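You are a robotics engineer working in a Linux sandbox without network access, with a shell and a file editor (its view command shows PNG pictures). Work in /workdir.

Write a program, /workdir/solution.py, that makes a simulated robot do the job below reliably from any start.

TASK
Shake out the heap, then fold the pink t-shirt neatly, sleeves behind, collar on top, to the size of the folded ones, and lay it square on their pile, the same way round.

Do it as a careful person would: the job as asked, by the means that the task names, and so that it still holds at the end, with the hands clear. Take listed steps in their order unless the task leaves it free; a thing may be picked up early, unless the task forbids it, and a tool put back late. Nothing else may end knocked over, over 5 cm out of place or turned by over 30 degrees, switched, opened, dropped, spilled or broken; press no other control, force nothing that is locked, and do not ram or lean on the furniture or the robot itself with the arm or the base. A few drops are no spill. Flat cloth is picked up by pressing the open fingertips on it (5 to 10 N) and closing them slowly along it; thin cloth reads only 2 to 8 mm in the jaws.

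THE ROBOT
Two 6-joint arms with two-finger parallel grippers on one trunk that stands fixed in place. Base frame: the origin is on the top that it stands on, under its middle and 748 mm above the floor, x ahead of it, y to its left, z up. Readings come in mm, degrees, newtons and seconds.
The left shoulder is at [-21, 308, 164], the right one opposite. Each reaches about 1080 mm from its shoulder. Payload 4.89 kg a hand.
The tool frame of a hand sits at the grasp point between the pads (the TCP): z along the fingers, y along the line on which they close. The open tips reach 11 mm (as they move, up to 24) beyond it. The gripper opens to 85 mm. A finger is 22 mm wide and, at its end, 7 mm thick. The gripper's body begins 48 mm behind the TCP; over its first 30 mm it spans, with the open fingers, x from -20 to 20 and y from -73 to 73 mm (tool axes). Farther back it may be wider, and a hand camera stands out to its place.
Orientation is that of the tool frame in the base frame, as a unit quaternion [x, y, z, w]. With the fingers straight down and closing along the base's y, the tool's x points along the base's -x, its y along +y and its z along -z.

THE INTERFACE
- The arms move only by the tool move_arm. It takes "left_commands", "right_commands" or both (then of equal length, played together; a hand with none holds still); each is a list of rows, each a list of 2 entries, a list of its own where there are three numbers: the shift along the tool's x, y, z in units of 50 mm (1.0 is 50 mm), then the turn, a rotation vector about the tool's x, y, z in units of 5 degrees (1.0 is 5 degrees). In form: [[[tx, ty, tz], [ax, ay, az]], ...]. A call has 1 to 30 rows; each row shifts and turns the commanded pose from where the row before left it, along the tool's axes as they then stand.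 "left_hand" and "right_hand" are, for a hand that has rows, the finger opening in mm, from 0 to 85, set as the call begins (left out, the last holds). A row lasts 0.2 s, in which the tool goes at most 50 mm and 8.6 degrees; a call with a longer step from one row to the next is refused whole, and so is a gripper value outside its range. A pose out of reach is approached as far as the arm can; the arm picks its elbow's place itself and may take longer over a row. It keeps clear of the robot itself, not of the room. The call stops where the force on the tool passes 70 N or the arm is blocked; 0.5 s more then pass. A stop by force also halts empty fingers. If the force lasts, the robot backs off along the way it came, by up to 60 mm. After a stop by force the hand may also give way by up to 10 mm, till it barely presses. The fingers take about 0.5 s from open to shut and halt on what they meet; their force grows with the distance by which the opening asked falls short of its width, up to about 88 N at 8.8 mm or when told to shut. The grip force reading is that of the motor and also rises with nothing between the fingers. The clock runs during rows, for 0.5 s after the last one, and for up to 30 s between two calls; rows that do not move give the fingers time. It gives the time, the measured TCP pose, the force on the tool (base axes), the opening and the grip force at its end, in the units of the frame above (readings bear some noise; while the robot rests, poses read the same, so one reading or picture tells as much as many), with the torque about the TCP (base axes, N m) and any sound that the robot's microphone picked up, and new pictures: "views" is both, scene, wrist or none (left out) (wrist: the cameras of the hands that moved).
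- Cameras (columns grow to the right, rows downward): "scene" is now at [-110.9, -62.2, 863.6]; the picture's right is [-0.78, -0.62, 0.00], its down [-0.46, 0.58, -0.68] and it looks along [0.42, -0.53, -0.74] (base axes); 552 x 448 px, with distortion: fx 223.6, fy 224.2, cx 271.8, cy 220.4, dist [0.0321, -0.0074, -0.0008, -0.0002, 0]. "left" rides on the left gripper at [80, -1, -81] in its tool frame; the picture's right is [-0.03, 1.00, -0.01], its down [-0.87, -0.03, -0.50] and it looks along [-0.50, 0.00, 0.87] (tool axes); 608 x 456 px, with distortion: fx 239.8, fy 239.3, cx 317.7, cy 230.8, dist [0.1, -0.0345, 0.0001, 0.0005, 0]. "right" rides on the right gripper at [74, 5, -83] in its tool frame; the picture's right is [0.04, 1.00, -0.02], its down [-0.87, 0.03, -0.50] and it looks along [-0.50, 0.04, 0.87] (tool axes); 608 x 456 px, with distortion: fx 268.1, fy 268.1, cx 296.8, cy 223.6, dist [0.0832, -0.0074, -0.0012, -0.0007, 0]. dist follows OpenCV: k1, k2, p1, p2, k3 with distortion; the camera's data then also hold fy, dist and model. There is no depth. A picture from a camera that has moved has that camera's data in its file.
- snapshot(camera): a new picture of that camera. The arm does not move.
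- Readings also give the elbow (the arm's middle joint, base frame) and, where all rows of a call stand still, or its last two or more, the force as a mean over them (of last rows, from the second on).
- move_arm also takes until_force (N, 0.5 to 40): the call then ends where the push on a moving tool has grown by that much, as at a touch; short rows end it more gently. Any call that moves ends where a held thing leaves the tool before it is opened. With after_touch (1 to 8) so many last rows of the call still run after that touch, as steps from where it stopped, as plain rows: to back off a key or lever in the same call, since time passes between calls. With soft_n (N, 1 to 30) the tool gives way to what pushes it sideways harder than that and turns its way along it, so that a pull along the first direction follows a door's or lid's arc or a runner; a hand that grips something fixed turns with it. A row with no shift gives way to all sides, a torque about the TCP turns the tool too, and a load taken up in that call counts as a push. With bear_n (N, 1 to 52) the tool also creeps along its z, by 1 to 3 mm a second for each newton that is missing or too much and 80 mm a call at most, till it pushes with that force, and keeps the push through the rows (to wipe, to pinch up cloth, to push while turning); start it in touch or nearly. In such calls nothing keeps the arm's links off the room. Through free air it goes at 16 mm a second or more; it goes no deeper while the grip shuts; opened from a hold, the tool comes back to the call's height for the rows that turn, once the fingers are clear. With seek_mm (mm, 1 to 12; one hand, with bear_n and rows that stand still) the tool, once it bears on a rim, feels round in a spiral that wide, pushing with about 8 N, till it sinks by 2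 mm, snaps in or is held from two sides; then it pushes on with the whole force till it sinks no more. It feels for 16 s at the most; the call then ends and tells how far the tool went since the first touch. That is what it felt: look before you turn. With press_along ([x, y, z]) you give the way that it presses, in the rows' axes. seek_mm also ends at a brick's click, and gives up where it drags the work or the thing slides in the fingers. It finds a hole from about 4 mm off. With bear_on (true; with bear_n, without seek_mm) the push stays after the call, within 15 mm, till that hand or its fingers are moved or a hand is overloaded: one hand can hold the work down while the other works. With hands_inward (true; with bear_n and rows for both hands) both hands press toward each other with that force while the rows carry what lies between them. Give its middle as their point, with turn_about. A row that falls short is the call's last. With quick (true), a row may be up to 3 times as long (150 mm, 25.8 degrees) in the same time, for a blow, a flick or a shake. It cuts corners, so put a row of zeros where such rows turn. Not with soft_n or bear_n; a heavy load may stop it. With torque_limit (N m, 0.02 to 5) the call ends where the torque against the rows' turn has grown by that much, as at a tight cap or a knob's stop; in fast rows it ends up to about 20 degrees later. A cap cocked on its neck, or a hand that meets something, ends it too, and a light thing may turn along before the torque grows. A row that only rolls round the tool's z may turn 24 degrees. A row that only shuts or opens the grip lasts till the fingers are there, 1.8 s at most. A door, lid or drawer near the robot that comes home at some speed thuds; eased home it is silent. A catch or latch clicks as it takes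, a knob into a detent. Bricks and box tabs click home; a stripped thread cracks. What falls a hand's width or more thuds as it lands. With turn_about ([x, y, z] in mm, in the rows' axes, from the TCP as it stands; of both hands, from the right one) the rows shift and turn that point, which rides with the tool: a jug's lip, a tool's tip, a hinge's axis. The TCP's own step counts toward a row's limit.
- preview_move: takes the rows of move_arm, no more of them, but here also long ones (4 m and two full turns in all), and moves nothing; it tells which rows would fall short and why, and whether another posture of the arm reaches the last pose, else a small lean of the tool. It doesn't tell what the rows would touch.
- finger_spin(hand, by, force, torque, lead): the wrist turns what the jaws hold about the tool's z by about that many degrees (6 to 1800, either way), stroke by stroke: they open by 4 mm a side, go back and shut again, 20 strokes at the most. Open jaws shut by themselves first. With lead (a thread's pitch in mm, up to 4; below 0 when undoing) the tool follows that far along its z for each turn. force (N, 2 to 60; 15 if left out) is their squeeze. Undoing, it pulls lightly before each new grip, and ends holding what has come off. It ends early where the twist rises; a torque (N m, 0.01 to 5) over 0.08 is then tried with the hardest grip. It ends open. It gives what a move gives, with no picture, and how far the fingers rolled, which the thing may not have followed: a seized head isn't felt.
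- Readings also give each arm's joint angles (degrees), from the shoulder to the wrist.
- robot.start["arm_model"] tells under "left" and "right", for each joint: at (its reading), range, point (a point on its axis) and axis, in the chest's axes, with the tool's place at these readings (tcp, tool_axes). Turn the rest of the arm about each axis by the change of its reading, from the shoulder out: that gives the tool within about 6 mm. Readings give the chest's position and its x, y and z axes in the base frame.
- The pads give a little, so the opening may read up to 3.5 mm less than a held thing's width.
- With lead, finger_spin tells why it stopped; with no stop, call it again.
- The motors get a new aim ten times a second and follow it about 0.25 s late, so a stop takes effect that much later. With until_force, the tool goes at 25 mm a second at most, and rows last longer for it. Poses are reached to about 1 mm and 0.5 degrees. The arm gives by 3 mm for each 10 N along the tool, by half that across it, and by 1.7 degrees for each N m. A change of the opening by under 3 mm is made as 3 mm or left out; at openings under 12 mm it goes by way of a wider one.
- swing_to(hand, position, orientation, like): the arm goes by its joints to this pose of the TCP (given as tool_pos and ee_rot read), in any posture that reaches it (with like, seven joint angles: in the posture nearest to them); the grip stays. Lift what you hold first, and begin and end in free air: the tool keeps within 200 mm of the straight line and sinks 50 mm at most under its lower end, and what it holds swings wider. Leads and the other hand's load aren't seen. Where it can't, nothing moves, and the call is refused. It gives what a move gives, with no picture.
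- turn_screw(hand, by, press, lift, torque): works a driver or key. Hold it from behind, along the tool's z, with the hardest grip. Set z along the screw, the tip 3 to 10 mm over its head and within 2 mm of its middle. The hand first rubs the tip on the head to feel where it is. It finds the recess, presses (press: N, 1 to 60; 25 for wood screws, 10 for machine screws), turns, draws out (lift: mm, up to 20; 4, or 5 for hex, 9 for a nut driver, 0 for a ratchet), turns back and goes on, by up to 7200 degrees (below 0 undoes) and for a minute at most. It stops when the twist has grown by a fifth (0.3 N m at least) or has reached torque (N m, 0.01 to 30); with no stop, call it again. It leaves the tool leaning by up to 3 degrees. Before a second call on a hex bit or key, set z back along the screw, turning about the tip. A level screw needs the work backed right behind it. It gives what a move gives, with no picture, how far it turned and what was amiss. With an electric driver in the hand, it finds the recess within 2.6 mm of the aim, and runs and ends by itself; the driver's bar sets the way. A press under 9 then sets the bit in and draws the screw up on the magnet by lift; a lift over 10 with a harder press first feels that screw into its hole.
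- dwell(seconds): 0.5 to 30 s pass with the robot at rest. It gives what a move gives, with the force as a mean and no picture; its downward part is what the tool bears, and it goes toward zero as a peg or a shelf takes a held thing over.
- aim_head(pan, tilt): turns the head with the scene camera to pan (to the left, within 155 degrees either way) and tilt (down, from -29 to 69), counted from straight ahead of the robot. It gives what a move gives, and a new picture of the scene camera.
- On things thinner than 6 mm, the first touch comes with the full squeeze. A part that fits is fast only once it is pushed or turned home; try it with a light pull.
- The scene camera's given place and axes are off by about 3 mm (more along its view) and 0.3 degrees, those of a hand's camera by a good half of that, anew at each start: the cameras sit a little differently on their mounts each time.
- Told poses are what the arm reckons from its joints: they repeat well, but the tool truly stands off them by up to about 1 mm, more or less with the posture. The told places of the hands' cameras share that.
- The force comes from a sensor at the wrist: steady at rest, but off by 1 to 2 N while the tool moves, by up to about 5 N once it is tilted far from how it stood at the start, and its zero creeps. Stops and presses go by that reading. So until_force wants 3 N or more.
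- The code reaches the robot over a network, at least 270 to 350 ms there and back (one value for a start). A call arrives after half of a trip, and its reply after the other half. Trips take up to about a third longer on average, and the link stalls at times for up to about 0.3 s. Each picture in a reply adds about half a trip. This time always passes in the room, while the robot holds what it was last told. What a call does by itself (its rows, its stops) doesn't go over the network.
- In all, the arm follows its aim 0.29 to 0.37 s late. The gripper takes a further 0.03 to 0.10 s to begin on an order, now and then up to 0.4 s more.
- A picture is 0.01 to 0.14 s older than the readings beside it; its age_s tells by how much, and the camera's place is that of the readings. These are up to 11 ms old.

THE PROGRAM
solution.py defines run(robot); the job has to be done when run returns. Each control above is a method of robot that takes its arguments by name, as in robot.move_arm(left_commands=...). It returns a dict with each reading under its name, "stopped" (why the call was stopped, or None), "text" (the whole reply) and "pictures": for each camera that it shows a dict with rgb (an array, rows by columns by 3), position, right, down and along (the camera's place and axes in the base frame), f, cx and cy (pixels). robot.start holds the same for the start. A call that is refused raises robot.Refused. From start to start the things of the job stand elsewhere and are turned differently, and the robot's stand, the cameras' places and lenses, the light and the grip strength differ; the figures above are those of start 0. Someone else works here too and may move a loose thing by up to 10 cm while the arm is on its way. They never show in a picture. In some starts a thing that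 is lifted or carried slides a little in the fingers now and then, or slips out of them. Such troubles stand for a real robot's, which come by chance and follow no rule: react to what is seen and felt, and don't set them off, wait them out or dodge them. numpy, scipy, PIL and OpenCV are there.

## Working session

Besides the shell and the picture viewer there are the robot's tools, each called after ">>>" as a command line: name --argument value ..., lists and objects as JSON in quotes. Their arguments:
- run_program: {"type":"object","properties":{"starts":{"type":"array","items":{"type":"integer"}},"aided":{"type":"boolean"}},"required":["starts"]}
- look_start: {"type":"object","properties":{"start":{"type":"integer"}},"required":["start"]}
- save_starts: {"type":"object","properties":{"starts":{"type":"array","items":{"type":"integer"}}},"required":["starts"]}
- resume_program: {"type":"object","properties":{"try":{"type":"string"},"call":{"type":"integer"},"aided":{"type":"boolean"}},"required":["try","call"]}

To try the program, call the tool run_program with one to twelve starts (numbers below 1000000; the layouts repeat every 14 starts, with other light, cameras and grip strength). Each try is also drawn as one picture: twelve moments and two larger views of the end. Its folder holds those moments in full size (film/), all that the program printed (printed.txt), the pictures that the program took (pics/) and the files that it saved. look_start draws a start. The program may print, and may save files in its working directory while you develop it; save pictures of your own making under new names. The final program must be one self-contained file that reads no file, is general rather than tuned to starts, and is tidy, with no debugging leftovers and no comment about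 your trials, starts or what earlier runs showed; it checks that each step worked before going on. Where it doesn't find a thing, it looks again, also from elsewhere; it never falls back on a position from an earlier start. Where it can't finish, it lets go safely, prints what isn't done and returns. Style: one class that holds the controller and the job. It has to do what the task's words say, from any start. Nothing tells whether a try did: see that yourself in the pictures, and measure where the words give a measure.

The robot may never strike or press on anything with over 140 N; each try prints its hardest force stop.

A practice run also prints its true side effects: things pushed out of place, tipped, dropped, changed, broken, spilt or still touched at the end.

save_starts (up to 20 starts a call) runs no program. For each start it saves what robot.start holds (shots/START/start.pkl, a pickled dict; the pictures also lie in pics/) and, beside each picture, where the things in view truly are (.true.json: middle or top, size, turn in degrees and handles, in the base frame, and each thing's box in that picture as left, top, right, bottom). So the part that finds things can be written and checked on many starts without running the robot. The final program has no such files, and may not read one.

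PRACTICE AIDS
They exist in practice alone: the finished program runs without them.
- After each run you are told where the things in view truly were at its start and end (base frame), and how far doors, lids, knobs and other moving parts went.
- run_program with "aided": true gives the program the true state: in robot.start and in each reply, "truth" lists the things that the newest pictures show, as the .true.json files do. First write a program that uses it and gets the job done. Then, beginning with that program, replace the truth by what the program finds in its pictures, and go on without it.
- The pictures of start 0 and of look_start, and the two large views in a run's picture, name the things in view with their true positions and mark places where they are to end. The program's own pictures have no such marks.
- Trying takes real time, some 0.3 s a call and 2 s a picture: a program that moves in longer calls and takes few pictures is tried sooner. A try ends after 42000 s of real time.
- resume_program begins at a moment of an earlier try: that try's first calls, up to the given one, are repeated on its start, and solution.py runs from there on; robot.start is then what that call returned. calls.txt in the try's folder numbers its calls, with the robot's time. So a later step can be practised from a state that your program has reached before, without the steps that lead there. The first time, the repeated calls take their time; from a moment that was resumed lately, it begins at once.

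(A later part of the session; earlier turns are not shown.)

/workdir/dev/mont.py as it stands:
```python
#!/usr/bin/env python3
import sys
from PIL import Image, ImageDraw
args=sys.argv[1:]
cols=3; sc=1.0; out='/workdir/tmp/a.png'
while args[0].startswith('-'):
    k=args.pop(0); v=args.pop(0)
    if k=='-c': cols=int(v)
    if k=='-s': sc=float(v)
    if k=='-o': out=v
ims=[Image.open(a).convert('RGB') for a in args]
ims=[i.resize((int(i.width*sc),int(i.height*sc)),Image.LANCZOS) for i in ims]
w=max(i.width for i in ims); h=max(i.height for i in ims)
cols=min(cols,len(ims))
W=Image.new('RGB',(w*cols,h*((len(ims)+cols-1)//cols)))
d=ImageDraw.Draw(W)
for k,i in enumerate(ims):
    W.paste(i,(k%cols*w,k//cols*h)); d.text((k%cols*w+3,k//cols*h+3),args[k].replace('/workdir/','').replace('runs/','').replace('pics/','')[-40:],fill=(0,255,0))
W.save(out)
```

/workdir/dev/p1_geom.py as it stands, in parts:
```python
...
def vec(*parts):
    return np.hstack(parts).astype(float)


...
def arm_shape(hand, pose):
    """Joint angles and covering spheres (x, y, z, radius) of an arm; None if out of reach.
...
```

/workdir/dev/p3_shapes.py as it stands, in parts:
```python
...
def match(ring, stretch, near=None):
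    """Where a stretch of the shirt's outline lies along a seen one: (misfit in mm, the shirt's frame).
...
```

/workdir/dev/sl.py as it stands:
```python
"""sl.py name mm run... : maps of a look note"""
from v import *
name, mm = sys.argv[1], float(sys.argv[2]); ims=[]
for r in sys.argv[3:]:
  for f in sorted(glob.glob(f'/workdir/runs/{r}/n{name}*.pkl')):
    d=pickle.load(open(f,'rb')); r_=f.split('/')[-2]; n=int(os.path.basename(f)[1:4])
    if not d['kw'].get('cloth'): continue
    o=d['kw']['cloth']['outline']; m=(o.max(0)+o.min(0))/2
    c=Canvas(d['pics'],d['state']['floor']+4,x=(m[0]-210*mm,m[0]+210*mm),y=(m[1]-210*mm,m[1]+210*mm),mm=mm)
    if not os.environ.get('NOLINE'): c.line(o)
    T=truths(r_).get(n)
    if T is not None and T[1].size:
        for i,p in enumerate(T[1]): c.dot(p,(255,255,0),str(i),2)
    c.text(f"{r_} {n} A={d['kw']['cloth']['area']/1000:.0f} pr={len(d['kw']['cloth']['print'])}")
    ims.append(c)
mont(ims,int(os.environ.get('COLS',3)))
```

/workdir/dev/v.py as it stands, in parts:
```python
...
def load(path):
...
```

>>> run_program --starts '[0,1,2,3,4,5,7,8,9,12,13,15]' --aided true

```text
start 0: the program ran to its end; ended at 116 s after 34 calls; force stops 0; side effects: none; picture: runs/008_start0/film.png
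truly, at the start (base frame, mm): pink t-shirt middle [313.0, -429.0, 23.0], its own corners (two of the hem, then the upper outer ends) [[319.0, -508.0, -7.0], [309.0, -435.0, -7.0], [410.0, -377.0, -7.0], [237.0, -485.0, -7.0]], the middle of its top edge [334.0, -344.0, -3.0], 20% lying open
truly, at the end (base frame, mm): pink t-shirt middle [445.0, 72.0, 10.0], its own corners (two of the hem, then the upper outer ends) [[327.0, 133.0, -7.0], [543.0, 4.0, -7.0], [617.0, -29.0, -7.0], [265.0, 159.0, 3.0]], the middle of its top edge [493.0, 124.0, -7.0], 28% lying open

start 1: the program ran to its end; ended at 144 s after 46 calls; force stops 0; side effects: none; picture: runs/008_start1/film.png
truly, at the start (base frame, mm): pink t-shirt middle [371.0, -324.0, 28.0], its own corners (two of the hem, then the upper outer ends) [[369.0, -403.0, -2.0], [366.0, -330.0, -2.0], [473.0, -282.0, -3.0], [289.0, -372.0, -3.0]], the middle of its top edge [400.0, -242.0, 1.0], 21% lying open
truly, at the end (base frame, mm): pink t-shirt middle [426.0, 8.0, 12.0], its own corners (two of the hem, then the upper outer ends) [[389.0, 144.0, 7.0], [528.0, 86.0, 9.0], [422.0, -35.0, 1.0], [360.0, -22.0, 31.0]], the middle of its top edge [441.0, 108.0, 2.0], 31% lying open

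start 2: the program ran to its end; ended at 122 s after 38 calls; force stops 0; side effects: rainbow tee is still touched; picture: runs/008_start2/film.png
truly, at the start (base frame, mm): pink t-shirt middle [406.0, -269.0, 28.0], its own corners (two of the hem, then the upper outer ends) [[429.0, -345.0, -2.0], [404.0, -276.0, -2.0], [491.0, -198.0, -3.0], [344.0, -340.0, -3.0]], the middle of its top edge [409.0, -182.0, 1.0], 21% lying open
truly, at the end (base frame, mm): pink t-shirt middle [424.0, -46.0, 0.0], its own corners (two of the hem, then the upper outer ends) [[336.0, 212.0, -2.0], [612.0, 110.0, -3.0], [611.0, -208.0, -3.0], [213.0, -75.0, -3.0]], the middle of its top edge [373.0, -218.0, -2.0], 96% lying open

start 3: the program ran to its end; ended at 80 s after 25 calls; force stops 0; side effects: none; picture: runs/008_start3/film.png
truly, at the start (base frame, mm): pink t-shirt middle [396.0, -392.0, 25.0], its own corners (two of the hem, then the upper outer ends) [[393.0, -472.0, -5.0], [391.0, -399.0, -5.0], [498.0, -352.0, -6.0], [314.0, -440.0, -6.0]], the middle of its top edge [426.0, -311.0, -2.0], 20% lying open
truly, at the end (base frame, mm): pink t-shirt middle [599.0, 37.0, 16.0], its own corners (two of the hem, then the upper outer ends) [[491.0, 121.0, -5.0], [641.0, -1.0, -5.0], [656.0, -69.0, -1.0], [467.0, 173.0, 6.0]], the middle of its top edge [646.0, 45.0, 29.0], 22% lying open

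start 4: the program ran to its end; ended at 91 s after 29 calls; force stops 0; side effects: rainbow tee is still touched; picture: runs/008_start4/film.png
truly, at the start (base frame, mm): pink t-shirt middle [305.0, -340.0, 32.0], its own corners (two of the hem, then the upper outer ends) [[322.0, -417.0, 1.0], [302.0, -347.0, 1.0], [394.0, -274.0, 1.0], [238.0, -407.0, 1.0]], the middle of its top edge [313.0, -253.0, 5.0], 21% lying open
truly, at the end (base frame, mm): pink t-shirt middle [365.0, -89.0, 7.0], its own corners (two of the hem, then the upper outer ends) [[314.0, 156.0, 2.0], [477.0, 79.0, 6.0], [542.0, -230.0, 5.0], [225.0, -140.0, 1.0]], the middle of its top edge [325.0, -254.0, 8.0], 76% lying open; folded purple t-shirt middle [106.0, 207.0, 10.0]; folded yellow t-shirt middle [101.0, 213.0, 30.0]

start 5: the program ran to its end; ended at 113 s after 36 calls; force stops 0; side effects: rainbow tee is still touched; picture: runs/008_start5/film.png
truly, at the start (base frame, mm): pink t-shirt middle [375.0, -337.0, 30.0], its own corners (two of the hem, then the upper outer ends) [[378.0, -416.0, -1.0], [372.0, -344.0, -1.0], [475.0, -290.0, -1.0], [297.0, -390.0, -1.0]], the middle of its top edge [400.0, -254.0, 3.0], 21% lying open
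truly, at the end (base frame, mm): pink t-shirt middle [383.0, -29.0, 3.0], its own corners (two of the hem, then the upper outer ends) [[368.0, 229.0, 0.0], [535.0, 129.0, 18.0], [376.0, -102.0, 5.0], [219.0, -36.0, -1.0]], the middle of its top edge [318.0, -204.0, 0.0], 75% lying open; folded purple t-shirt middle [135.0, 184.0, 8.0]; folded yellow t-shirt middle [126.0, 185.0, 28.0]

start 7: the program ran to its end; ended at 164 s after 55 calls; force stops 0; side effects: none; picture: runs/008_start7/film.png
truly, at the start (base frame, mm): pink t-shirt middle [423.0, -299.0, 26.0], its own corners (two of the hem, then the upper outer ends) [[422.0, -379.0, -5.0], [419.0, -306.0, -5.0], [524.0, -256.0, -5.0], [343.0, -349.0, -5.0]], the middle of its top edge [450.0, -217.0, -1.0], 21% lying open
truly, at the end (base frame, mm): pink t-shirt middle [421.0, 45.0, 6.0], its own corners (two of the hem, then the upper outer ends) [[371.0, 148.0, 26.0], [500.0, 128.0, 11.0], [421.0, 4.0, 6.0], [389.0, 17.0, -1.0]], the middle of its top edge [453.0, 144.0, 4.0], 30% lying open

start 8: the program ran to its end; ended at 76 s after 25 calls; force stops 0; side effects: none; picture: runs/008_start8/film.png
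truly, at the start (base frame, mm): pink t-shirt middle [303.0, -522.0, 27.0], its own corners (two of the hem, then the upper outer ends) [[319.0, -599.0, -4.0], [301.0, -529.0, -4.0], [394.0, -459.0, -4.0], [235.0, -587.0, -4.0]], the middle of its top edge [314.0, -435.0, 0.0], 20% lying open
truly, at the end (base frame, mm): pink t-shirt middle [585.0, 105.0, 20.0], its own corners (two of the hem, then the upper outer ends) [[476.0, 151.0, -4.0], [663.0, 56.0, -4.0], [740.0, 79.0, 7.0], [413.0, 215.0, 2.0]], the middle of its top edge [584.0, 102.0, 44.0], 24% lying open

start 9: the program ran to its end; ended at 93 s after 29 calls; force stops 0; side effects: rainbow tee is still touched; picture: runs/008_start9/film.png
truly, at the start (base frame, mm): pink t-shirt middle [326.0, -348.0, 22.0], its own corners (two of the hem, then the upper outer ends) [[357.0, -421.0, -8.0], [325.0, -355.0, -8.0], [402.0, -268.0, -9.0], [272.0, -426.0, -9.0]], the middle of its top edge [318.0, -261.0, -5.0], 21% lying open
truly, at the end (base frame, mm): pink t-shirt middle [389.0, -71.0, -5.0], its own corners (two of the hem, then the upper outer ends) [[336.0, 178.0, -8.0], [571.0, 82.0, -4.0], [557.0, -195.0, 4.0], [219.0, -104.0, -9.0]], the middle of its top edge [339.0, -244.0, -8.0], 86% lying open; folded purple t-shirt middle [120.0, 205.0, 0.0]; folded yellow t-shirt middle [113.0, 210.0, 20.0]

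start 12: the program ran to its end; ended at 84 s after 25 calls; force stops 0; side effects: none; picture: runs/008_start12/film.png
truly, at the start (base frame, mm): pink t-shirt middle [273.0, -410.0, 22.0], its own corners (two of the hem, then the upper outer ends) [[268.0, -489.0, -8.0], [269.0, -417.0, -8.0], [377.0, -373.0, -8.0], [190.0, -455.0, -8.0]], the middle of its top edge [306.0, -330.0, -4.0], 21% lying open
truly, at the end (base frame, mm): pink t-shirt middle [403.0, -49.0, -1.0], its own corners (two of the hem, then the upper outer ends) [[331.0, 178.0, -7.0], [575.0, 80.0, -8.0], [520.0, -177.0, -8.0], [216.0, -70.0, -8.0]], the middle of its top edge [367.0, -199.0, -8.0], 74% lying open

start 13: the program ran to its end; ended at 78 s after 25 calls; force stops 0; side effects: none; picture: runs/008_start13/film.png
truly, at the start (base frame, mm): pink t-shirt middle [283.0, -414.0, 28.0], its own corners (two of the hem, then the upper outer ends) [[312.0, -488.0, -2.0], [282.0, -421.0, -2.0], [361.0, -336.0, -2.0], [227.0, -490.0, -2.0]], the middle of its top edge [278.0, -327.0, 2.0], 21% lying open; folded yellow t-shirt middle [192.0, 204.0, 26.0]
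truly, at the end (base frame, mm): pink t-shirt middle [521.0, 8.0, 19.0], its own corners (two of the hem, then the upper outer ends) [[413.0, 85.0, -2.0], [590.0, -74.0, -2.0], [667.0, -52.0, 14.0], [386.0, 172.0, 7.0]], the middle of its top edge [492.0, -27.0, -2.0], 24% lying open

start 15: the program ran to its end; ended at 108 s after 33 calls; force stops 0; side effects: none; picture: runs/008_start15/film.png
truly, at the start (base frame, mm): pink t-shirt middle [371.0, -324.0, 28.0], its own corners (two of the hem, then the upper outer ends) [[369.0, -403.0, -2.0], [366.0, -330.0, -2.0], [473.0, -282.0, -3.0], [289.0, -372.0, -3.0]], the middle of its top edge [400.0, -242.0, 1.0], 21% lying open
truly, at the end (base frame, mm): pink t-shirt middle [389.0, -102.0, 3.0], its own corners (two of the hem, then the upper outer ends) [[345.0, 142.0, 1.0], [560.0, 51.0, 9.0], [479.0, -118.0, 7.0], [149.0, -139.0, -3.0]], the middle of its top edge [350.0, -293.0, -2.0], 77% lying open; folded purple t-shirt middle [102.0, 216.0, 6.0]; folded yellow t-shirt middle [96.0, 221.0, 26.0]
```

```bash
cd /workdir/dev && cat > gl.py <<'E'
"""gl.py run-glob: pinch gaps and later gaps"""
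import sys,glob,re
for f in sorted(glob.glob(f'/workdir/runs/{sys.argv[1]}/log.txt')):
    L=open(f).read().split('\n'); out=[]; hold=False
    for i,l in enumerate(L):
        m=re.match(r'\[(\d+) t=([\d.]+)',l)
        if m:
            if "_hand': 0" in l: hold=True; out.append('\n    ')
            elif "_hand'" in l: hold=False
            if hold:
                g=[re.search(r'(left|right) .* gap ([\d.]+) ([\d.]+)',x) for x in L[i+1:i+3]]
                out.append(f"{m.group(1)}:"+','.join(f"{x.group(1)[0]}{x.group(2)}/{float(x.group(3)):.0f}" for x in g if x))
            if 'STOP' in l: out.append(l[l.index('STOP'):][:160])
        elif 'TEXT' in l or 'Error' in l or l.startswith(('Mishap','solution.Mishap')) or 'Mishap:' in l: out.append('<'+l.strip()[:140]+'>')
        elif ' look ' in l and 'area' in l: out.append('A=%.0f'%(float(re.search(r"'area': ([\d.]+)",l).group(1))/1000))
    print(f.split('/')[-2],' '.join(out))
E
python3 gl.py '008*' | cut -c1-330
```

```text
008_start0 A=27 
     13:r2.4/87 14:r2.4/88 A=61 
     20:l1.5/88,r1.5/88 21:l1.5/87,r1.5/87 22:l1.5/88,r1.5/88 23:l1.5/88,r1.5/88 A=124 
     29:l1.5/88,r1.5/88 30:l1.5/88,r1.5/88 31:l1.5/88,r1.5/88 32:l1.5/88,r1.5/88 <TEXT right hand out of reach, approached as far as the arm can: row 2 (row 2: the arm would meet the other arm; short by 26.0 mm and 0.0 deg> <TEXT left hand out of reach, approached as far as the arm can: row 8 (row 8: joint 3 at its end (1 is at 
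008_start1 A=28 
     13:r4.9/6 14:r3.0/49 A=61 
     20:l2.3/50,r1.9/50 21:l2.3/50,r1.5/50 22:l2.3/50,r1.5/50 23:l2.3/50,r1.5/49 <TEXT right hand out of reach, approached as far as the arm can: row 24 (row 24: the arm would meet the robot's body; short by 11.0 mm and 2.> A=131 
     29:l2.3/50,r1.9/50 30:l2.3/50,r1.9/50 A=111 
     36:l2.3/50,r2.3/50 37:l2.3/50,r1.9/50 A=84 
     43:l1.5/49,r2.3/49 44:l1.5/50,r2.3/50 A=35
008_start12 A=28 
     13:r1.9/33 14:r1.9/33 A=59 
     20:l1.9/33,r1.9/33 21:l1.9/33,r1.9/33 22:l1.9/33,r1.9/33 23:l1.9/33,r1.9/32 <TEXT right hand out of reach, approached as far as the arm can: row 21 (row 21: the arm would meet the robot's body; short by 23.0 mm and 4.> A=109
008_start13 A=29 
     13:r2.0/95 14:r2.0/95 A=63 
     20:l2.0/95,r1.6/95 21:l2.0/95,r1.6/94 22:l2.0/95,r1.6/95 23:l2.0/94,r1.6/95 <TEXT left hand out of reach, approached as far as the arm can: row 4 (row 4: the arm would meet the other arm; short by 11.0 mm and 1.0 degr> <TEXT left hand out of reach, approached as far as the arm can: row 5 (row 5: joint 3 at its end (1 is at 
008_start15 A=28 
     13:r2.7/57 14:r2.7/56 A=63 
     20:l2.0/58,r2.0/57 21:l2.0/57,r2.0/56 22:l2.0/57,r2.0/57 23:l2.0/57,r2.0/56 A=127 
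     29:l2.0/57,r2.0/57 30:l2.0/57,r1.7/57 31:l2.0/57,r1.7/57 32:l2.0/57,r1.7/57 STOP stopped in row 5 (left hand): the arm was blocked (arm near the other arm); the commanded pose is now the measured one <TEXT left hand out of reach, approached as far as the arm can: row 4 (row 4: the arm would meet the other arm; short by 4.0 
008_start2 A=29 
     13:r2.1/58 14:r2.1/58 A=60 
     20:l2.1/58,r2.1/58 21:l2.1/58,r2.1/58 22:l2.1/58,r2.1/58 23:l2.1/58,r2.1/57 A=118 
     29:l1.6/58,r2.1/57 30:l1.6/58,r2.1/58 31:l1.6/58,r2.1/57 32:l1.6/58,r2.1/58 A=142 
     38:l0.0/47,r1.6/57 <<run_path>.Mishap: a pinch caught no cloth>
008_start3 A=28 
     13:r2.0/57 14:r2.0/56 A=62 
     20:l2.8/56,r2.0/57 21:l2.4/56,r2.0/57 22:l2.4/56,r2.0/57 23:l2.4/57,r2.0/57 <TEXT left hand out of reach, approached as far as the arm can: row 6 (row 6: the arm would meet the other arm; short by 4.0 mm and 0.0 degre> <TEXT left hand out of reach, approached as far as the arm can: row 3 (row 3: the arm would meet the other
008_start4 A=28 
     13:r2.4/61 14:r2.4/60 A=63 
     20:l1.7/60,r1.7/61 21:l1.7/61,r1.7/61 22:l1.7/61,r1.7/61 23:l1.7/60,r1.7/61 A=113 <TEXT right hand out of reach, approached as far as the arm can: row 5 (row 5: the arm would meet the robot's body; short by 6.0 mm and 0.0 d> 
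     29:l1.7/61,r0.0/45 <<run_path>.Mishap: a pinch caught no cloth>
008_start5 A=28 
     13:r4.3/11 14:r2.8/97 A=61 
     20:l2.0/96,r1.5/97 21:l2.0/97,r1.5/97 22:l2.0/97,r1.5/97 23:l2.0/97,r1.5/97 A=135 
     29:l2.0/97,r2.0/97 30:l2.0/96,r1.5/97 A=111 
     36:l0.0/76,r1.5/96 <<run_path>.Mishap: a pinch caught no cloth>
008_start7 A=28 
     13:r2.4/41 14:r2.4/42 A=61 
     20:l2.4/42,r2.0/42 21:l2.4/42,r2.0/41 22:l2.4/42,r2.0/42 23:l2.4/42,r2.0/42 A=126 
     29:l1.5/42,r2.0/42 30:l1.5/42,r1.5/42 31:l1.5/42,r1.5/42 32:l1.5/42,r1.5/42 <TEXT right hand out of reach, approached as far as the arm can: row 23 (row 23: the arm would meet the robot's body; short by 9.0 mm and 1.0> A=135 
     38:l2.4/42,r2.4/42 39:l2.4/42,r2.4/42 A=107 
     45:l2.4/42,r3.2/42 46:l2.4/42,r3.2/42 A=81 
     52:l2.0/42,r2.0/42 53:l1.5/42,r2.0/42 A=30
008_start8 A=28 
     13:r2.4/36 14:r2.4/36 A=62 
     20:l2.7/37,r1.6/36 21:l2.7/37,r1.6/37 22:l2.7/37,r1.6/37 23:l2.7/37,r1.6/36 <TEXT left hand out of reach, approached as far as the arm can: row 8 (row 8: the arm would meet the other arm; short by 14.0 mm and 1.0 degr> <TEXT left hand out of reach, approached as far as the arm can: row 8 (row 8: joint 3 at its end (1 is at 
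008_start9 A=28 
     13:r2.1/71 14:r2.1/71 A=59 
     20:l0.8/71,r1.5/71 21:l0.8/71,r1.5/70 22:l0.8/71,r1.5/71 23:l0.8/70,r1.5/71 <TEXT right hand out of reach, approached as far as the arm can: row 24 (row 24: the arm would meet the robot's body; short by 8.0 mm and 1.0> A=123 
     29:l1.5/71,r0.0/57 <<run_path>.Mishap: a pinch caught no cloth>
```

```bash
cd /workdir/runs && for k in 0 3 8 13 15 12; do echo == $k; grep -B3 TEXT 008_start$k/log.txt | grep -v "^--\| T c" | sed 's/out of reach, approached as far as the arm can//; s/F \[.*gap/gap/' | cut -c1-330; done | head -60; cd ../dev;  NOLINE=1 python3 sl.py '025_look' 1.3 008_start{0,1,2,4,5,7,9,12,15}
```

```text
== 0
[32 t=106.2 real=845] rows=23 {'views': 'both'} 
     left [585, -5, 452, -27, 9, 17] gap 1.5 88.0 j [21, 26, 0, 44, 67, 71, -7]
     right [301, 112, 462, -27, -20, -26] gap 1.5 87.5 j [52, -5, 0, 92, 119, 90, 79]
     TEXT right hand : row 2 (row 2: the arm would meet the other arm; short by 26.0 mm and 0.0 degrees)
[33 t=110.1 real=868] rows=8 {'left_hand': 30, 'right_hand': 30} 
     left [569, -34, 515, -27, 2, 4] gap 29.6 0.0 j [29, 42, 0, 2, 45, 86, 2]
     right [286, 80, 542, -27, 0, 0] gap 29.6 0.0 j [51, 13, 0, 45, 59, 90, 78]
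     TEXT left hand : row 8 (row 8: joint 3 at its end (1 is at the shoulder); short by 18.0 mm and 4.0 degrees)
== 3
[23 t=71.9 real=551] rows=24 {'views': 'both'} 
     left [651, -2, 430, -32, 11, 17] gap 2.4 56.9 j [18, 38, 0, 27, 59, 70, -14]
     right [448, 161, 400, -31, -22, -24] gap 2.0 56.8 j [45, 11, 0, 84, 127, 88, 76]
     TEXT left hand : row 6 (row 6: the arm would meet the other arm; short by 4.0 mm and 0.0 degrees)
[24 t=74.2 real=584] rows=8 {'right_hand': 30, 'left_hand': 30} 
     left [651, -2, 430, -32, 11, 17] gap 30.4 0.1 j [18, 38, 0, 26, 59, 70, -14]
     right [441, 149, 408, -31, -20, -22] gap 30.0 0.0 j [44, 10, 0, 82, 121, 88, 76]
     TEXT left hand : row 3 (row 3: the arm would meet the other arm; short by 15.0 mm and 2.0 degrees)
== 8
[23 t=69.7 real=539] rows=28 {'views': 'both'} 
     left [646, 71, 437, -20, 10, 10] gap 2.7 36.9 j [15, 32, 0, 33, 59, 77, -6]
     right [422, 195, 404, -20, -16, -28] gap 1.6 36.5 j [46, 12, 0, 81, 125, 83, 68]
     TEXT left hand : row 8 (row 8: the arm would meet the other arm; short by 14.0 mm and 1.0 degrees)
[24 t=73.4 real=587] rows=8 {'right_hand': 30, 'left_hand': 30} 
     left [633, 40, 502, -20, 1, 2] gap 29.7 0.1 j [22, 44, 0, 1, 45, 88, 2]
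     right [410, 161, 485, -20, 0, 0] gap 30.5 0.1 j [48, 33, 0, 25, 58, 90, 68]
     TEXT left hand : row 8 (row 8: joint 3 at its end (1 is at the shoulder); short by 15.0 mm and 2.0 degrees)
[25 t=75.5 real=590] rows=16 {'left_hand': 85.0, 'right_hand': 85.0, 'views': 'wrist'} 
     left [604, 37, 494, -30, 1, 2] gap 85.3 0.0 j [23, 31, 0, 26, 57, 88, -7]
     right [414, 73, 477, 2, 0, 0] gap 85.3 0.1 j [42, 18, 0, 49, 67, 90, 40]
     TEXT left hand : row 4 (row 4: the arm would meet the other arm; short by 12.0 mm and 4.0 degrees)
== 13
[23 t=70.0 real=526] rows=22 {'views': 'both'} 
     left [596, -57, 451, -29, 11, 13] gap 2.0 94.5 j [25, 39, 0, 22, 56, 74, -5]
     right [389, 99, 420, -29, -21, -25] gap 1.6 94.7 j [44, -1, 0, 94, 125, 86, 74]
     TEXT left hand : row 4 (row 4: the arm would meet the other arm; short by 11.0 mm and 1.0 degrees)
[24 t=72.6 real=568] rows=8 {'right_hand': 30, 'left_hand': 30} 
     left [583, -79, 468, -29, 8, 10] gap 30.0 0.1 j [29, 48, 0, 1, 46, 77, -1]
     right [375, 74, 451, -29, -13, -15] gap 29.6 0.0 j [43, 1, 0, 81, 101, 88, 73]
     TEXT left hand : row 5 (row 5: joint 3 at its end (1 is at the shoulder); short by 14.0 mm and 3.0 degrees)
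== 15
[33 t=107.4 real=929] rows=7 {'right_hand': 30, 'left_hand': 30} STOP stopped in row 5 (left hand): the arm was blocked (arm near the other arm); the commanded pose is now the measured one
     left [171, -177, 40, -17, -6, 2] gap 29.9 0.0 j [68, 27, 0, 106, 137, 94, 51]
     right [385, -300, 41, -17, 6, -2] gap 29.6 0.1 j [-3, -2, 0, 141, 134, 89, 13]
     TEXT left hand : row 4 (row 4: the arm would meet the other arm; short by 4.0 mm and 0.0 degrees)
     TEXT stops so far: 1
     TEXT stopped in row 5 (left hand): the arm was blocked (arm near the other arm); the commanded pose is now the measured one
== 12
[23 t=75.8 real=600] rows=24 {'views': 'both'} 
     left [460, -218, 74, -14, -1, -34] gap 1.9 32.6 j [54, 63, 0, 32, 67, 110, 45]
     right [240, -112, 82, -15, -4, -31] gap 1.9 32.4 j [15, -20, 0, 159, 152, 61, 33]
     TEXT right hand : row 21 (row 21: the arm would meet the robot's body; short by 23.0 mm and 4.0 degrees)
```

View /workdir/tmp/a.png

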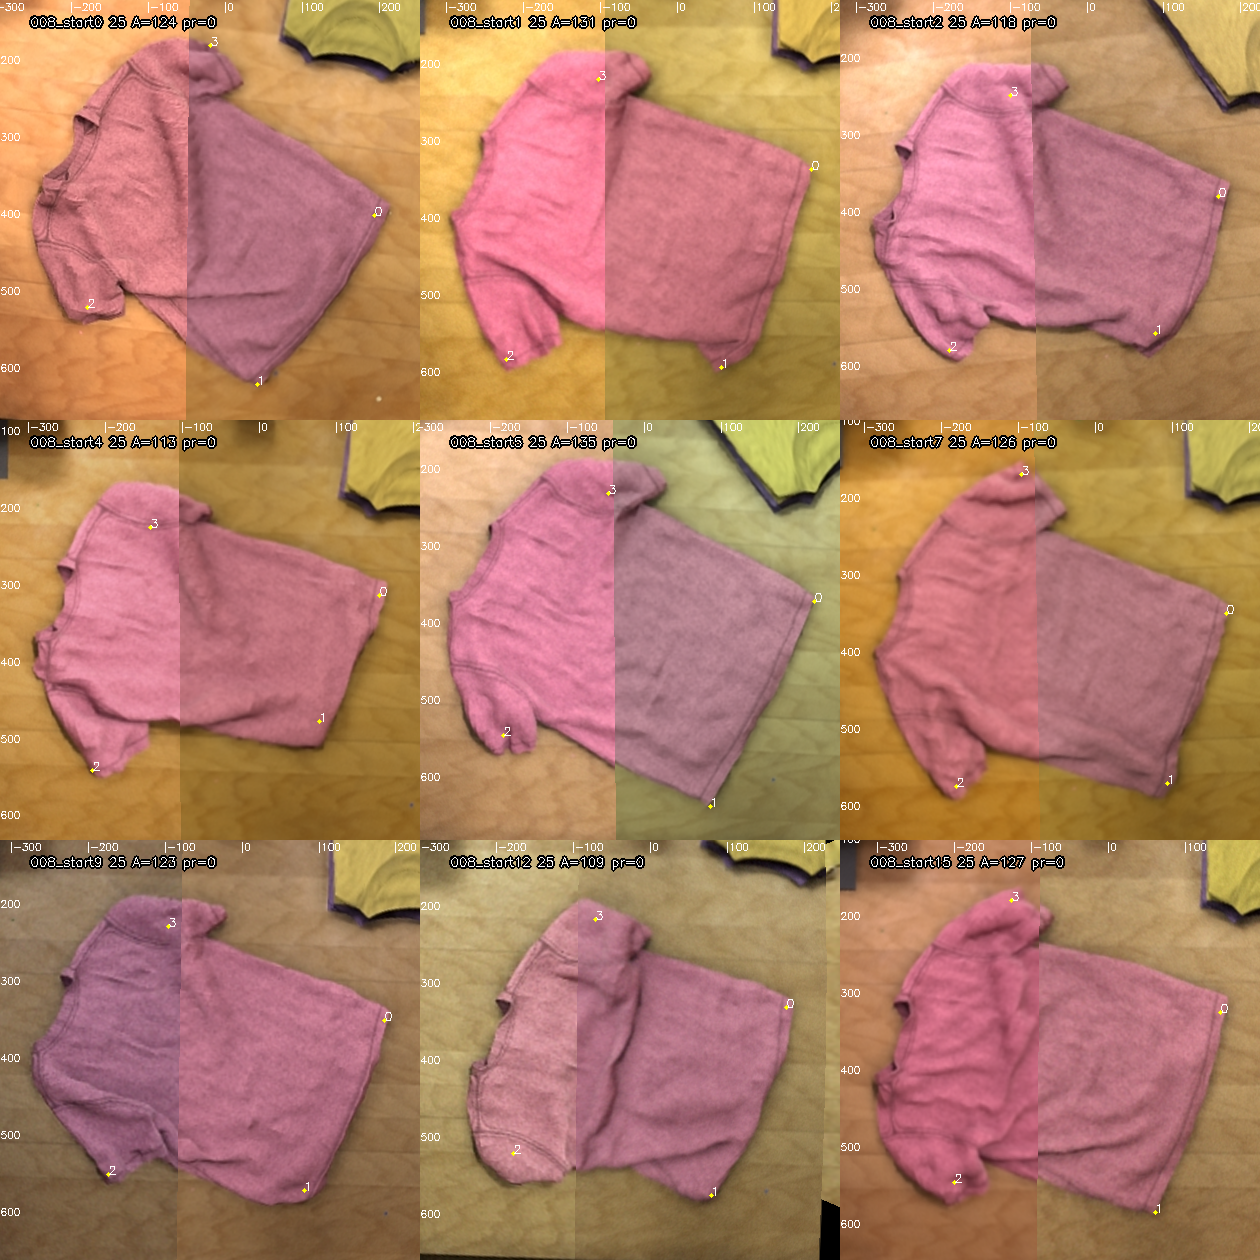

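```bash
cd /workdir/dev;  NOLINE=1 python3 sl.py '0[345]?_look' 1.3 008_start{2,5,7,1}; grep -h "NOTE.*\(flat\|side\)" ../runs/008_start{1,2,7}/log.txt | cut -c1-250
```

```text
NOTE 25 flat {'m': 7.74, 'm2': 1.98, 'frame': [342.0, -270.0, -107.0], 'collar': [342.0, -270.0, -111.0], 'length': 419.88}
NOTE 32 side {'m2': 1.43, 'collar': [346.0, -268.0, -110.0], 'cuts': [[106.0, -182.0], [114.0, -211.0], [121.0, -152.0], [102.0, -149.0]]}
NOTE 39 side {'m2': 1.6, 'collar': [331.0, -265.0, -110.0], 'cuts': [[110.0, -93.0], [119.0, -95.0], [123.0, -94.0], [106.0, -92.0]]}
NOTE 34 flat {'m': 5.31, 'm2': 4.36, 'frame': [365.0, -229.0, -105.0], 'collar': [365.0, -229.0, -107.0], 'length': 414.82}
NOTE 34 flat {'m': 4.88, 'm2': 1.08, 'frame': [344.0, -239.0, -104.0], 'collar': [344.0, -239.0, -108.0], 'length': 412.54}
NOTE 41 side {'m2': 1.27, 'collar': [352.0, -244.0, -107.0], 'cuts': [[97.0, -184.0], [97.0, -212.0], [99.0, -150.0], [98.0, -148.0]]}
NOTE 48 side {'m2': 1.51, 'collar': [349.0, -243.0, -107.0], 'cuts': [[96.0, -97.0], [97.0, -101.0], [96.0, -106.0], [95.0, -107.0]]}
```

View /workdir/tmp/a.png

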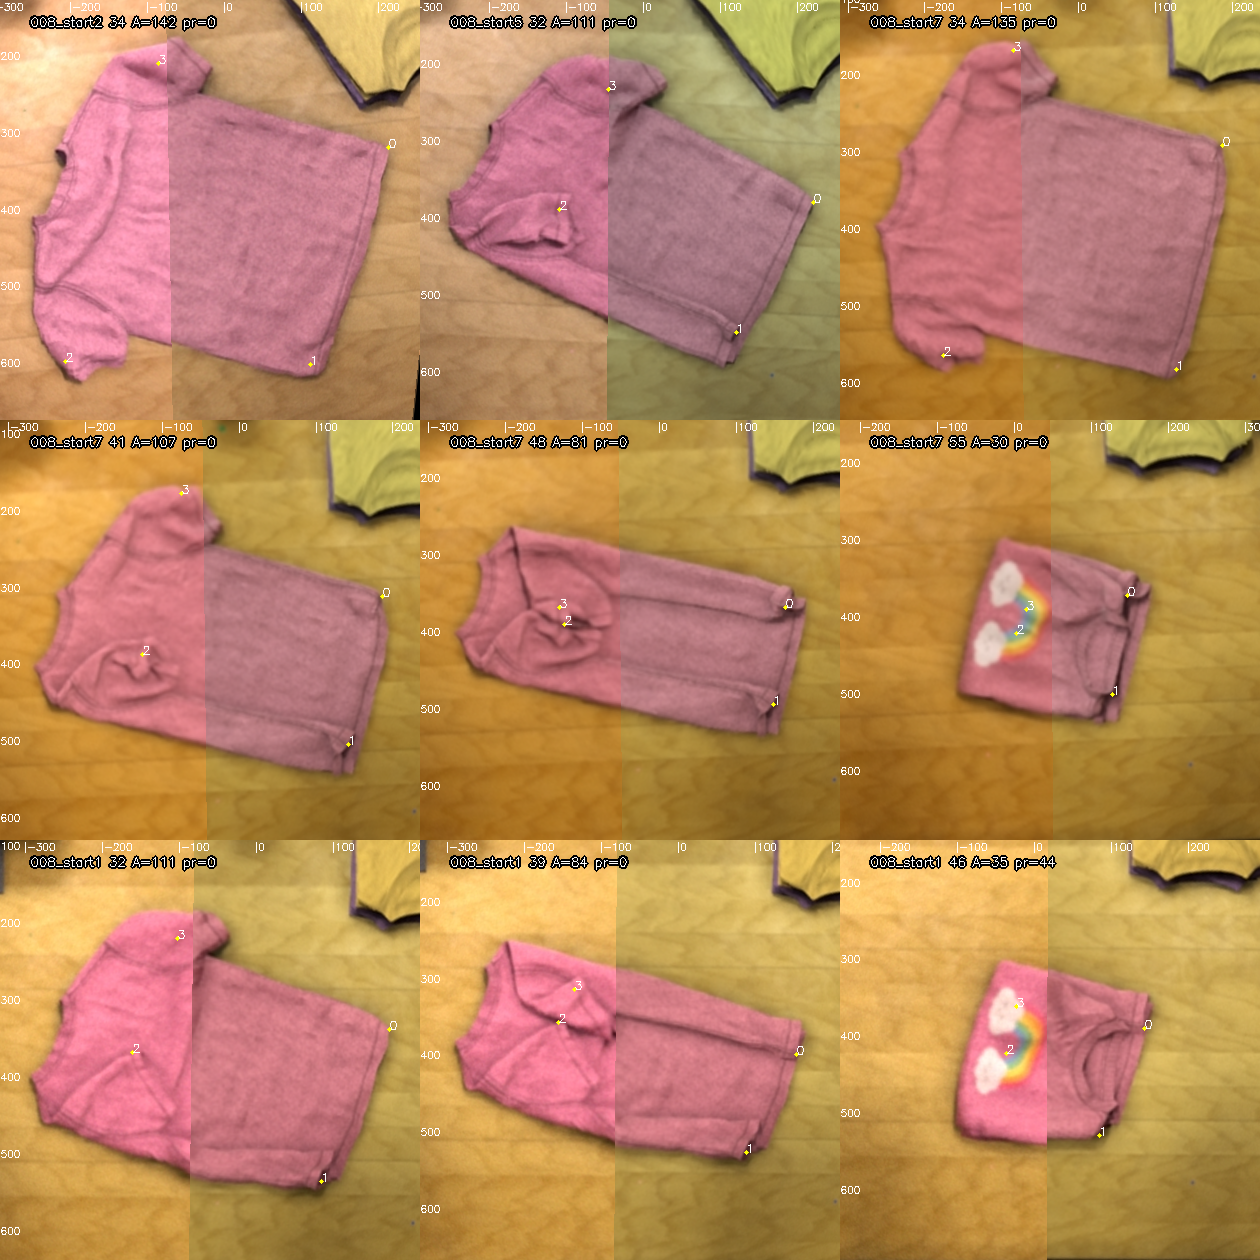

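```bash
cd /workdir/dev; python3 - <<'E'
from v import *
names = ['foot']*3+['shoulder']*3+['upper']*8+['elbow']*3+['fore']*8+['knuckle']*3+['hand']*5+['tip']*2+['body']*3+['cam']*2
def near(A,B,na,nb):
    D = np.linalg.norm(A[:, None, :3] - B[None, :, :3], axis=2) - A[:, None, 3] - B[None, :, 3]
    best={}
    for i in range(len(A)):
        for q in range(len(B)):
            k=(na[i],nb[q]); best[k]=min(best.get(k,1e9),D[i,q])
    return [(k,round(v)) for k,v in sorted(best.items(),key=lambda t:t[1])[:4]]
for a,b in [([585, -5, 452, -27, 9, 17],[301, 112, 462, -27, -20, -26]),([651, -2, 430, -32, 11, 17],[448, 161, 400, -31, -22, -24]),([651, -2, 430, -32, 11, 17],[441, 149, 408, -31, -20, -22]),([646, 71, 437, -20, 10, 10],[422, 195, 404, -20, -16, -28]),([604, 37, 494, -30, 1, 2],[414, 73, 477, 2, 0, 0]),([596, -57, 451, -29, 11, 13],[389, 99, 420, -29, -21, -25]),([171, -177, 40, -17, -6, 2],[385, -300, 41, -17, 6, -2])]:
    A=np.vstack(arm_shape('left',vec(*a))[1:]); B=np.vstack(arm_shape('right',vec(*b))[1:])
    print(near(A,B,names,names))
import re
for f in sorted(glob.glob('/workdir/runs/00[678]*/log.txt')):
    L=open(f).read().split('\n')
    for i,l in enumerate(L):
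        if "robot's body" in l:
            p=eval(re.search(r'right (\[.*?\])',[x for x in L[i-2:i] if 'right [' in x][0]).group(1))
            j,I,O=arm_shape('right',vec(*p)); print(f[14:26],p,j.round(),near(O[8:],I[:14],names[25:],names)[:3])
for k in range(20):
    for f in glob.glob(f'/workdir/shots/{k}/pics/*.true.json'):
        d=json.load(open(f))
        for t in (d if isinstance(d,list) else d['things']):
            if 'folded' in t['name']: print(k,{a:b for a,b in t.items() if a!='box'})
E
```

```text
[(('elbow', 'cam'), 14), (('upper', 'cam'), 37), (('elbow', 'hand'), 58), (('elbow', 'body'), 60)]
[(('elbow', 'cam'), 4), (('upper', 'cam'), 17), (('elbow', 'hand'), 54), (('upper', 'hand'), 71)]
[(('elbow', 'cam'), 0), (('upper', 'cam'), 14), (('elbow', 'hand'), 57), (('upper', 'hand'), 74)]
[(('elbow', 'cam'), 5), (('upper', 'cam'), 21), (('elbow', 'hand'), 54), (('upper', 'hand'), 71)]
[(('knuckle', 'hand'), 9), (('cam', 'hand'), 49), (('cam', 'body'), 74), (('knuckle', 'knuckle'), 89)]
[(('elbow', 'cam'), -9), (('upper', 'cam'), 10), (('elbow', 'hand'), 51), (('upper', 'hand'), 68)]
[(('hand', 'shoulder'), 21), (('body', 'shoulder'), 23), (('cam', 'shoulder'), 36), (('hand', 'upper'), 41)]
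006_start12/ [197, -193, 47, -15, 1, -9] [ 19. -29. 159. 132.  81.  34.] [(('knuckle', 'foot'), 29), (('knuckle', 'shoulder'), 39), (('knuckle', 'upper'), 40)]
006_start12/ [197, -193, 47, -15, 1, -9] [ 19. -29. 159. 132.  81.  34.] [(('knuckle', 'foot'), 29), (('knuckle', 'shoulder'), 39), (('knuckle', 'upper'), 40)]
006_start3/l [243, -175, 46, -32, -1, -18] [ 11. -21. 159. 143.  73.  43.] [(('knuckle', 'foot'), 28), (('knuckle', 'shoulder'), 38), (('knuckle', 'upper'), 38)]
007_start2/l [208, -167, 40, -17, -4, -9] [ 27. -19. 159. 148.  84.  44.] [(('knuckle', 'foot'), 30), (('knuckle', 'shoulder'), 40), (('knuckle', 'upper'), 41)]
007_start2/l [210, -161, 35, -17, -5, -10] [ 27. -16. 160. 153.  83.  45.] [(('knuckle', 'foot'), 26), (('knuckle', 'shoulder'), 36), (('knuckle', 'upper'), 36)]
007_start7/l [203, -168, 34, -18, 7, -17] [ 14. -20. 159. 136.  72.  32.] [(('knuckle', 'foot'), 30), (('knuckle', 'shoulder'), 40), (('knuckle', 'upper'), 41)]
007_start7/l [202, -169, 35, -18, 7, -17] [ 14. -21. 159. 135.  72.  31.] [(('knuckle', 'foot'), 30), (('knuckle', 'shoulder'), 40), (('knuckle', 'upper'), 40)]
008_start1/l [208, -174, 38, -17, 7, -17] [ 12. -22. 159. 133.  72.  29.] [(('knuckle', 'foot'), 33), (('knuckle', 'shoulder'), 43), (('knuckle', 'upper'), 43)]
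008_start12/ [240, -112, 82, -15, -4, -31] [ 15. -20. 159. 152.  61.  34.] [(('knuckle', 'foot'), 27), (('knuckle', 'shoulder'), 37), (('knuckle', 'upper'), 38)]
008_start4/l [175, -205, 34, -21, 0, 0] [ 29. -24. 159. 135.  90.  50.] [(('knuckle', 'foot'), 30), (('knuckle', 'shoulder'), 40), (('knuckle', 'upper'), 41)]
008_start7/l [182, -146, 34, 167, 8, -18] [  20.  -18.  159.  139.   70. -147.] [(('knuckle', 'foot'), 30), (('knuckle', 'shoulder'), 40), (('knuckle', 'upper'), 40)]
008_start9/l [203, -166, 36, -18, 7, -17] [ 15. -20. 159. 136.  72.  32.] [(('knuckle', 'foot'), 33), (('knuckle', 'shoulder'), 43), (('knuckle', 'upper'), 43)]
6 {'name': 'folded yellow t-shirt', 'centre': [197.0, 39.0, 22.0], 'corners': [[290.0, 127.0, 29.0], [86.0, 112.0, 23.0], [80.0, -27.0, 23.0], [281.0, -59.0, 29.0]], 'top_z': 33.0}
6 {'name': 'folded purple t-shirt', 'centre': [203.0, 33.0, 2.0], 'corners': [[96.0, 111.0, 5.0], [83.0, -28.0, 5.0], [283.0, -68.0, 9.0], [323.0, 87.0, 8.0]], 'top_z': 12.0}
6 {'name': 'folded yellow t-shirt', 'centre': [197.0, 39.0, 22.0], 'corners': [[290.0, 127.0, 29.0], [86.0, 112.0, 23.0], [80.0, -27.0, 23.0], [281.0, -59.0, 29.0]], 'top_z': 33.0}
6 {'name': 'folded purple t-shirt', 'centre': [203.0, 33.0, 2.0], 'corners': [[96.0, 111.0, 5.0], [83.0, -28.0, 5.0], [283.0, -68.0, 9.0], [323.0, 87.0, 8.0]], 'top_z': 12.0}
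6 {'name': 'folded yellow t-shirt', 'centre': [197.0, 39.0, 22.0], 'corners': [[290.0, 127.0, 29.0], [86.0, 112.0, 23.0], [80.0, -27.0, 23.0], [281.0, -59.0, 29.0]], 'top_z': 33.0}
6 {'name': 'folded purple t-shirt', 'centre': [203.0, 33.0, 2.0], 'corners': [[96.0, 111.0, 5.0], [83.0, -28.0, 5.0], [283.0, -68.0, 9.0], [323.0, 87.0, 8.0]], 'top_z': 12.0}
13 {'name': 'folded yellow t-shirt', 'centre': [192.0, 204.0, 26.0], 'corners': [[217.0, 330.0, 34.0], [59.0, 200.0, 27.0], [134.0, 82.0, 27.0], [317.0, 173.0, 33.0]], 'top_z': 37.0}
13 {'name': 'folded yellow t-shirt', 'centre': [192.0, 204.0, 26.0], 'corners': [[217.0, 330.0, 34.0], [59.0, 200.0, 27.0], [134.0, 82.0, 27.0], [317.0, 173.0, 33.0]], 'top_z': 37.0}
13 {'name': 'folded yellow t-shirt', 'centre': [192.0, 204.0, 26.0], 'corners': [[217.0, 330.0, 34.0], [59.0, 200.0, 27.0], [134.0, 82.0, 27.0], [317.0, 173.0, 33.0]], 'top_z': 37.0}
17 {'name': 'folded yellow t-shirt', 'centre': [183.0, 161.0, 23.0], 'corners': [[118.0, 277.0, 24.0], [49.0, 156.0, 24.0], [214.0, 36.0, 30.0], [306.0, 198.0, 30.0]], 'top_z': 34.0}
17 {'name': 'folded purple t-shirt', 'centre': [186.0, 153.0, 3.0], 'corners': [[126.0, 272.0, 6.0], [52.0, 154.0, 6.0], [211.0, 27.0, 10.0], [310.0, 184.0, 11.0]], 'top_z': 13.0}
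17 {'name': 'folded yellow t-shirt', 'centre': [183.0, 161.0, 23.0], 'corners': [[118.0, 277.0, 24.0], [49.0, 156.0, 24.0], [214.0, 36.0, 30.0], [306.0, 198.0, 30.0]], 'top_z': 34.0}
17 {'name': 'folded purple t-shirt', 'centre': [186.0, 153.0, 3.0], 'corners': [[126.0, 272.0, 6.0], [52.0, 154.0, 6.0], [211.0, 27.0, 10.0], [310.0, 184.0, 11.0]], 'top_z': 13.0}
17 {'name': 'folded yellow t-shirt', 'centre': [183.0, 161.0, 23.0], 'corners': [[118.0, 277.0, 24.0], [49.0, 156.0, 24.0], [214.0, 36.0, 30.0], [306.0, 198.0, 30.0]], 'top_z': 34.0}
17 {'name': 'folded purple t-shirt', 'centre': [186.0, 153.0, 3.0], 'corners': [[126.0, 272.0, 6.0], [52.0, 154.0, 6.0], [211.0, 27.0, 10.0], [310.0, 184.0, 11.0]], 'top_z': 13.0}
```

```bash
cd /workdir/runs; for k in 1 7; do grep -B1 "NOTE.* look" 008_start$k/log.txt | grep " T c" | sed 's/.*neck/neck/' | tr '\n' ';'; echo; done; grep -A40 "^\[49 " 008_start7/log.txt | sed 's/ j \[.*//' | cut -c1-190; cd ../dev; python3 mont.py -c 2 $(ls ../runs/008_start7/pics/*t.png | tail -4) $(ls ../runs/008_start1/pics/*t.png | tail -4 | head -2)
```

```text
neck [400, -242, 1] open 0.21 top 107.0;neck [338, 89, -2] open 0.44 top 57.0;neck [347, -260, -1] open 0.88 top 24.0;neck [353, -258, -1] open 0.75 top 35.0;neck [339, -255, -2] open 0.57 top 36.0;neck [441, 108, 2] open 0.31 top 49.0;
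neck [450, -217, -1] open 0.21 top 105.0;neck [350, 98, -5] open 0.44 top 41.0;neck [354, -255, -4] open 0.86 top 22.0;neck [355, -229, -4] open 0.93 top 19.0;neck [362, -233, -4] open 0.74 top 25.0;neck [357, -230, -4] open 0.56 top 35.0;neck [453, 144, 4] open 0.3 top 35.0;
[49 t=145.9 real=1065] rows=11 {'views': 'wrist'} 
     left [293, -210, 139, -14, -12, 3] F [0.1, 0.2, 0.0] gap 84.8 0.0
     right [416, -244, 138, 166, 11, -3] F [0.8, 1.6, 0.3] gap 85.2 0.1
      T c [397, -42, 1] own [[367, 165, 35], [493, 150, 18], [390, -122, 13], [368, -128, 20]] neck [357, -230, -4] open 0.56 top 35.0
[50 t=148.1 real=1071] rows=5 {'right_hand': 36, 'left_hand': 36} 
     left [293, -209, 25, -14, -12, 3] F [0.4, -0.1, 0.6] gap 35.5 0.0
     right [415, -244, 24, 166, 12, -3] F [0.9, 1.1, 0.4] gap 36.4 0.0
      T c [397, -42, 1] own [[367, 165, 35], [493, 150, 18], [390, -122, 13], [368, -128, 20]] neck [357, -230, -4] open 0.56 top 35.0
[51 t=149.6 real=1081] rows=3 {'bear_n': 7.0} 
     left [294, -209, 20, -14, -12, 3] F [-1.4, 0.5, 6.0] gap 36.0 1.1
     right [414, -244, 20, 166, 11, -3] F [1.2, 0.5, 5.9] gap 36.4 0.3
      T c [397, -42, 1] own [[367, 165, 35], [493, 150, 18], [390, -122, 13], [368, -128, 20]] neck [357, -230, -4] open 0.56 top 35.0
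[52 t=151.1 real=1095] rows=1 {'right_hand': 0, 'left_hand': 0, 'bear_n': 7.0} 
     left [295, -210, 21, -14, -12, 3] F [0.0, 0.6, 6.4] gap 2.0 41.7
     right [415, -244, 22, 166, 12, -3] F [0.7, 3.3, 9.3] gap 2.0 41.6
      T c [394, -58, 1] own [[372, 146, 33], [496, 131, 18], [385, -138, 12], [364, -144, 20]] neck [359, -241, 0] open 0.55 top 33.0
[53 t=155.6 real=1145] rows=18 {'views': 'both'} 
     left [381, 154, 52, -14, -2, 42] F [0.2, -1.4, -0.4] gap 1.5 42.1
     right [507, 128, 49, 166, 14, 43] F [0.3, -0.3, 5.5] gap 2.0 42.2
      T c [421, 46, 8] own [[367, 150, 29], [498, 130, 17], [422, 5, 7], [389, 18, 0]] neck [448, 119, 38] open 0.3 top 45.0
[54 t=159.8 real=1168] rows=9 {'right_hand': 30, 'left_hand': 30} 
     left [390, 188, 132, -13, 0, 0] F [-0.1, 0.3, -0.2] gap 29.6 0.0
     right [515, 162, 129, 166, 0, 0] F [0.1, -0.2, -0.1] gap 29.9 0.0
      T c [421, 45, 6] own [[371, 148, 26], [500, 128, 11], [421, 4, 6], [389, 17, -1]] neck [453, 144, 4] open 0.3 top 35.0
[55 t=163.1 real=1172] rows=12 {'left_hand': 85.0, 'right_hand': 85.0, 'views': 'wrist'} 
     left [421, 198, 451, -90, 0, 0] F [0.4, 0.1, -1.2] gap 85.2 0.1
     right [422, -102, 451, 90, 0, 0] F [0.2, 0.3, 0.1] gap 85.2 0.1
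      T c [421, 45, 6] own [[371, 148, 26], [500, 128, 11], [421, 4, 6], [389, 17, -1]] neck [453, 144, 4] open 0.3 top 35.0
NOTE 55 look {'cloth': {'middle': [426.0, 65.0], 'area': 30112.0, 'print': [], 'whole': True}}
```

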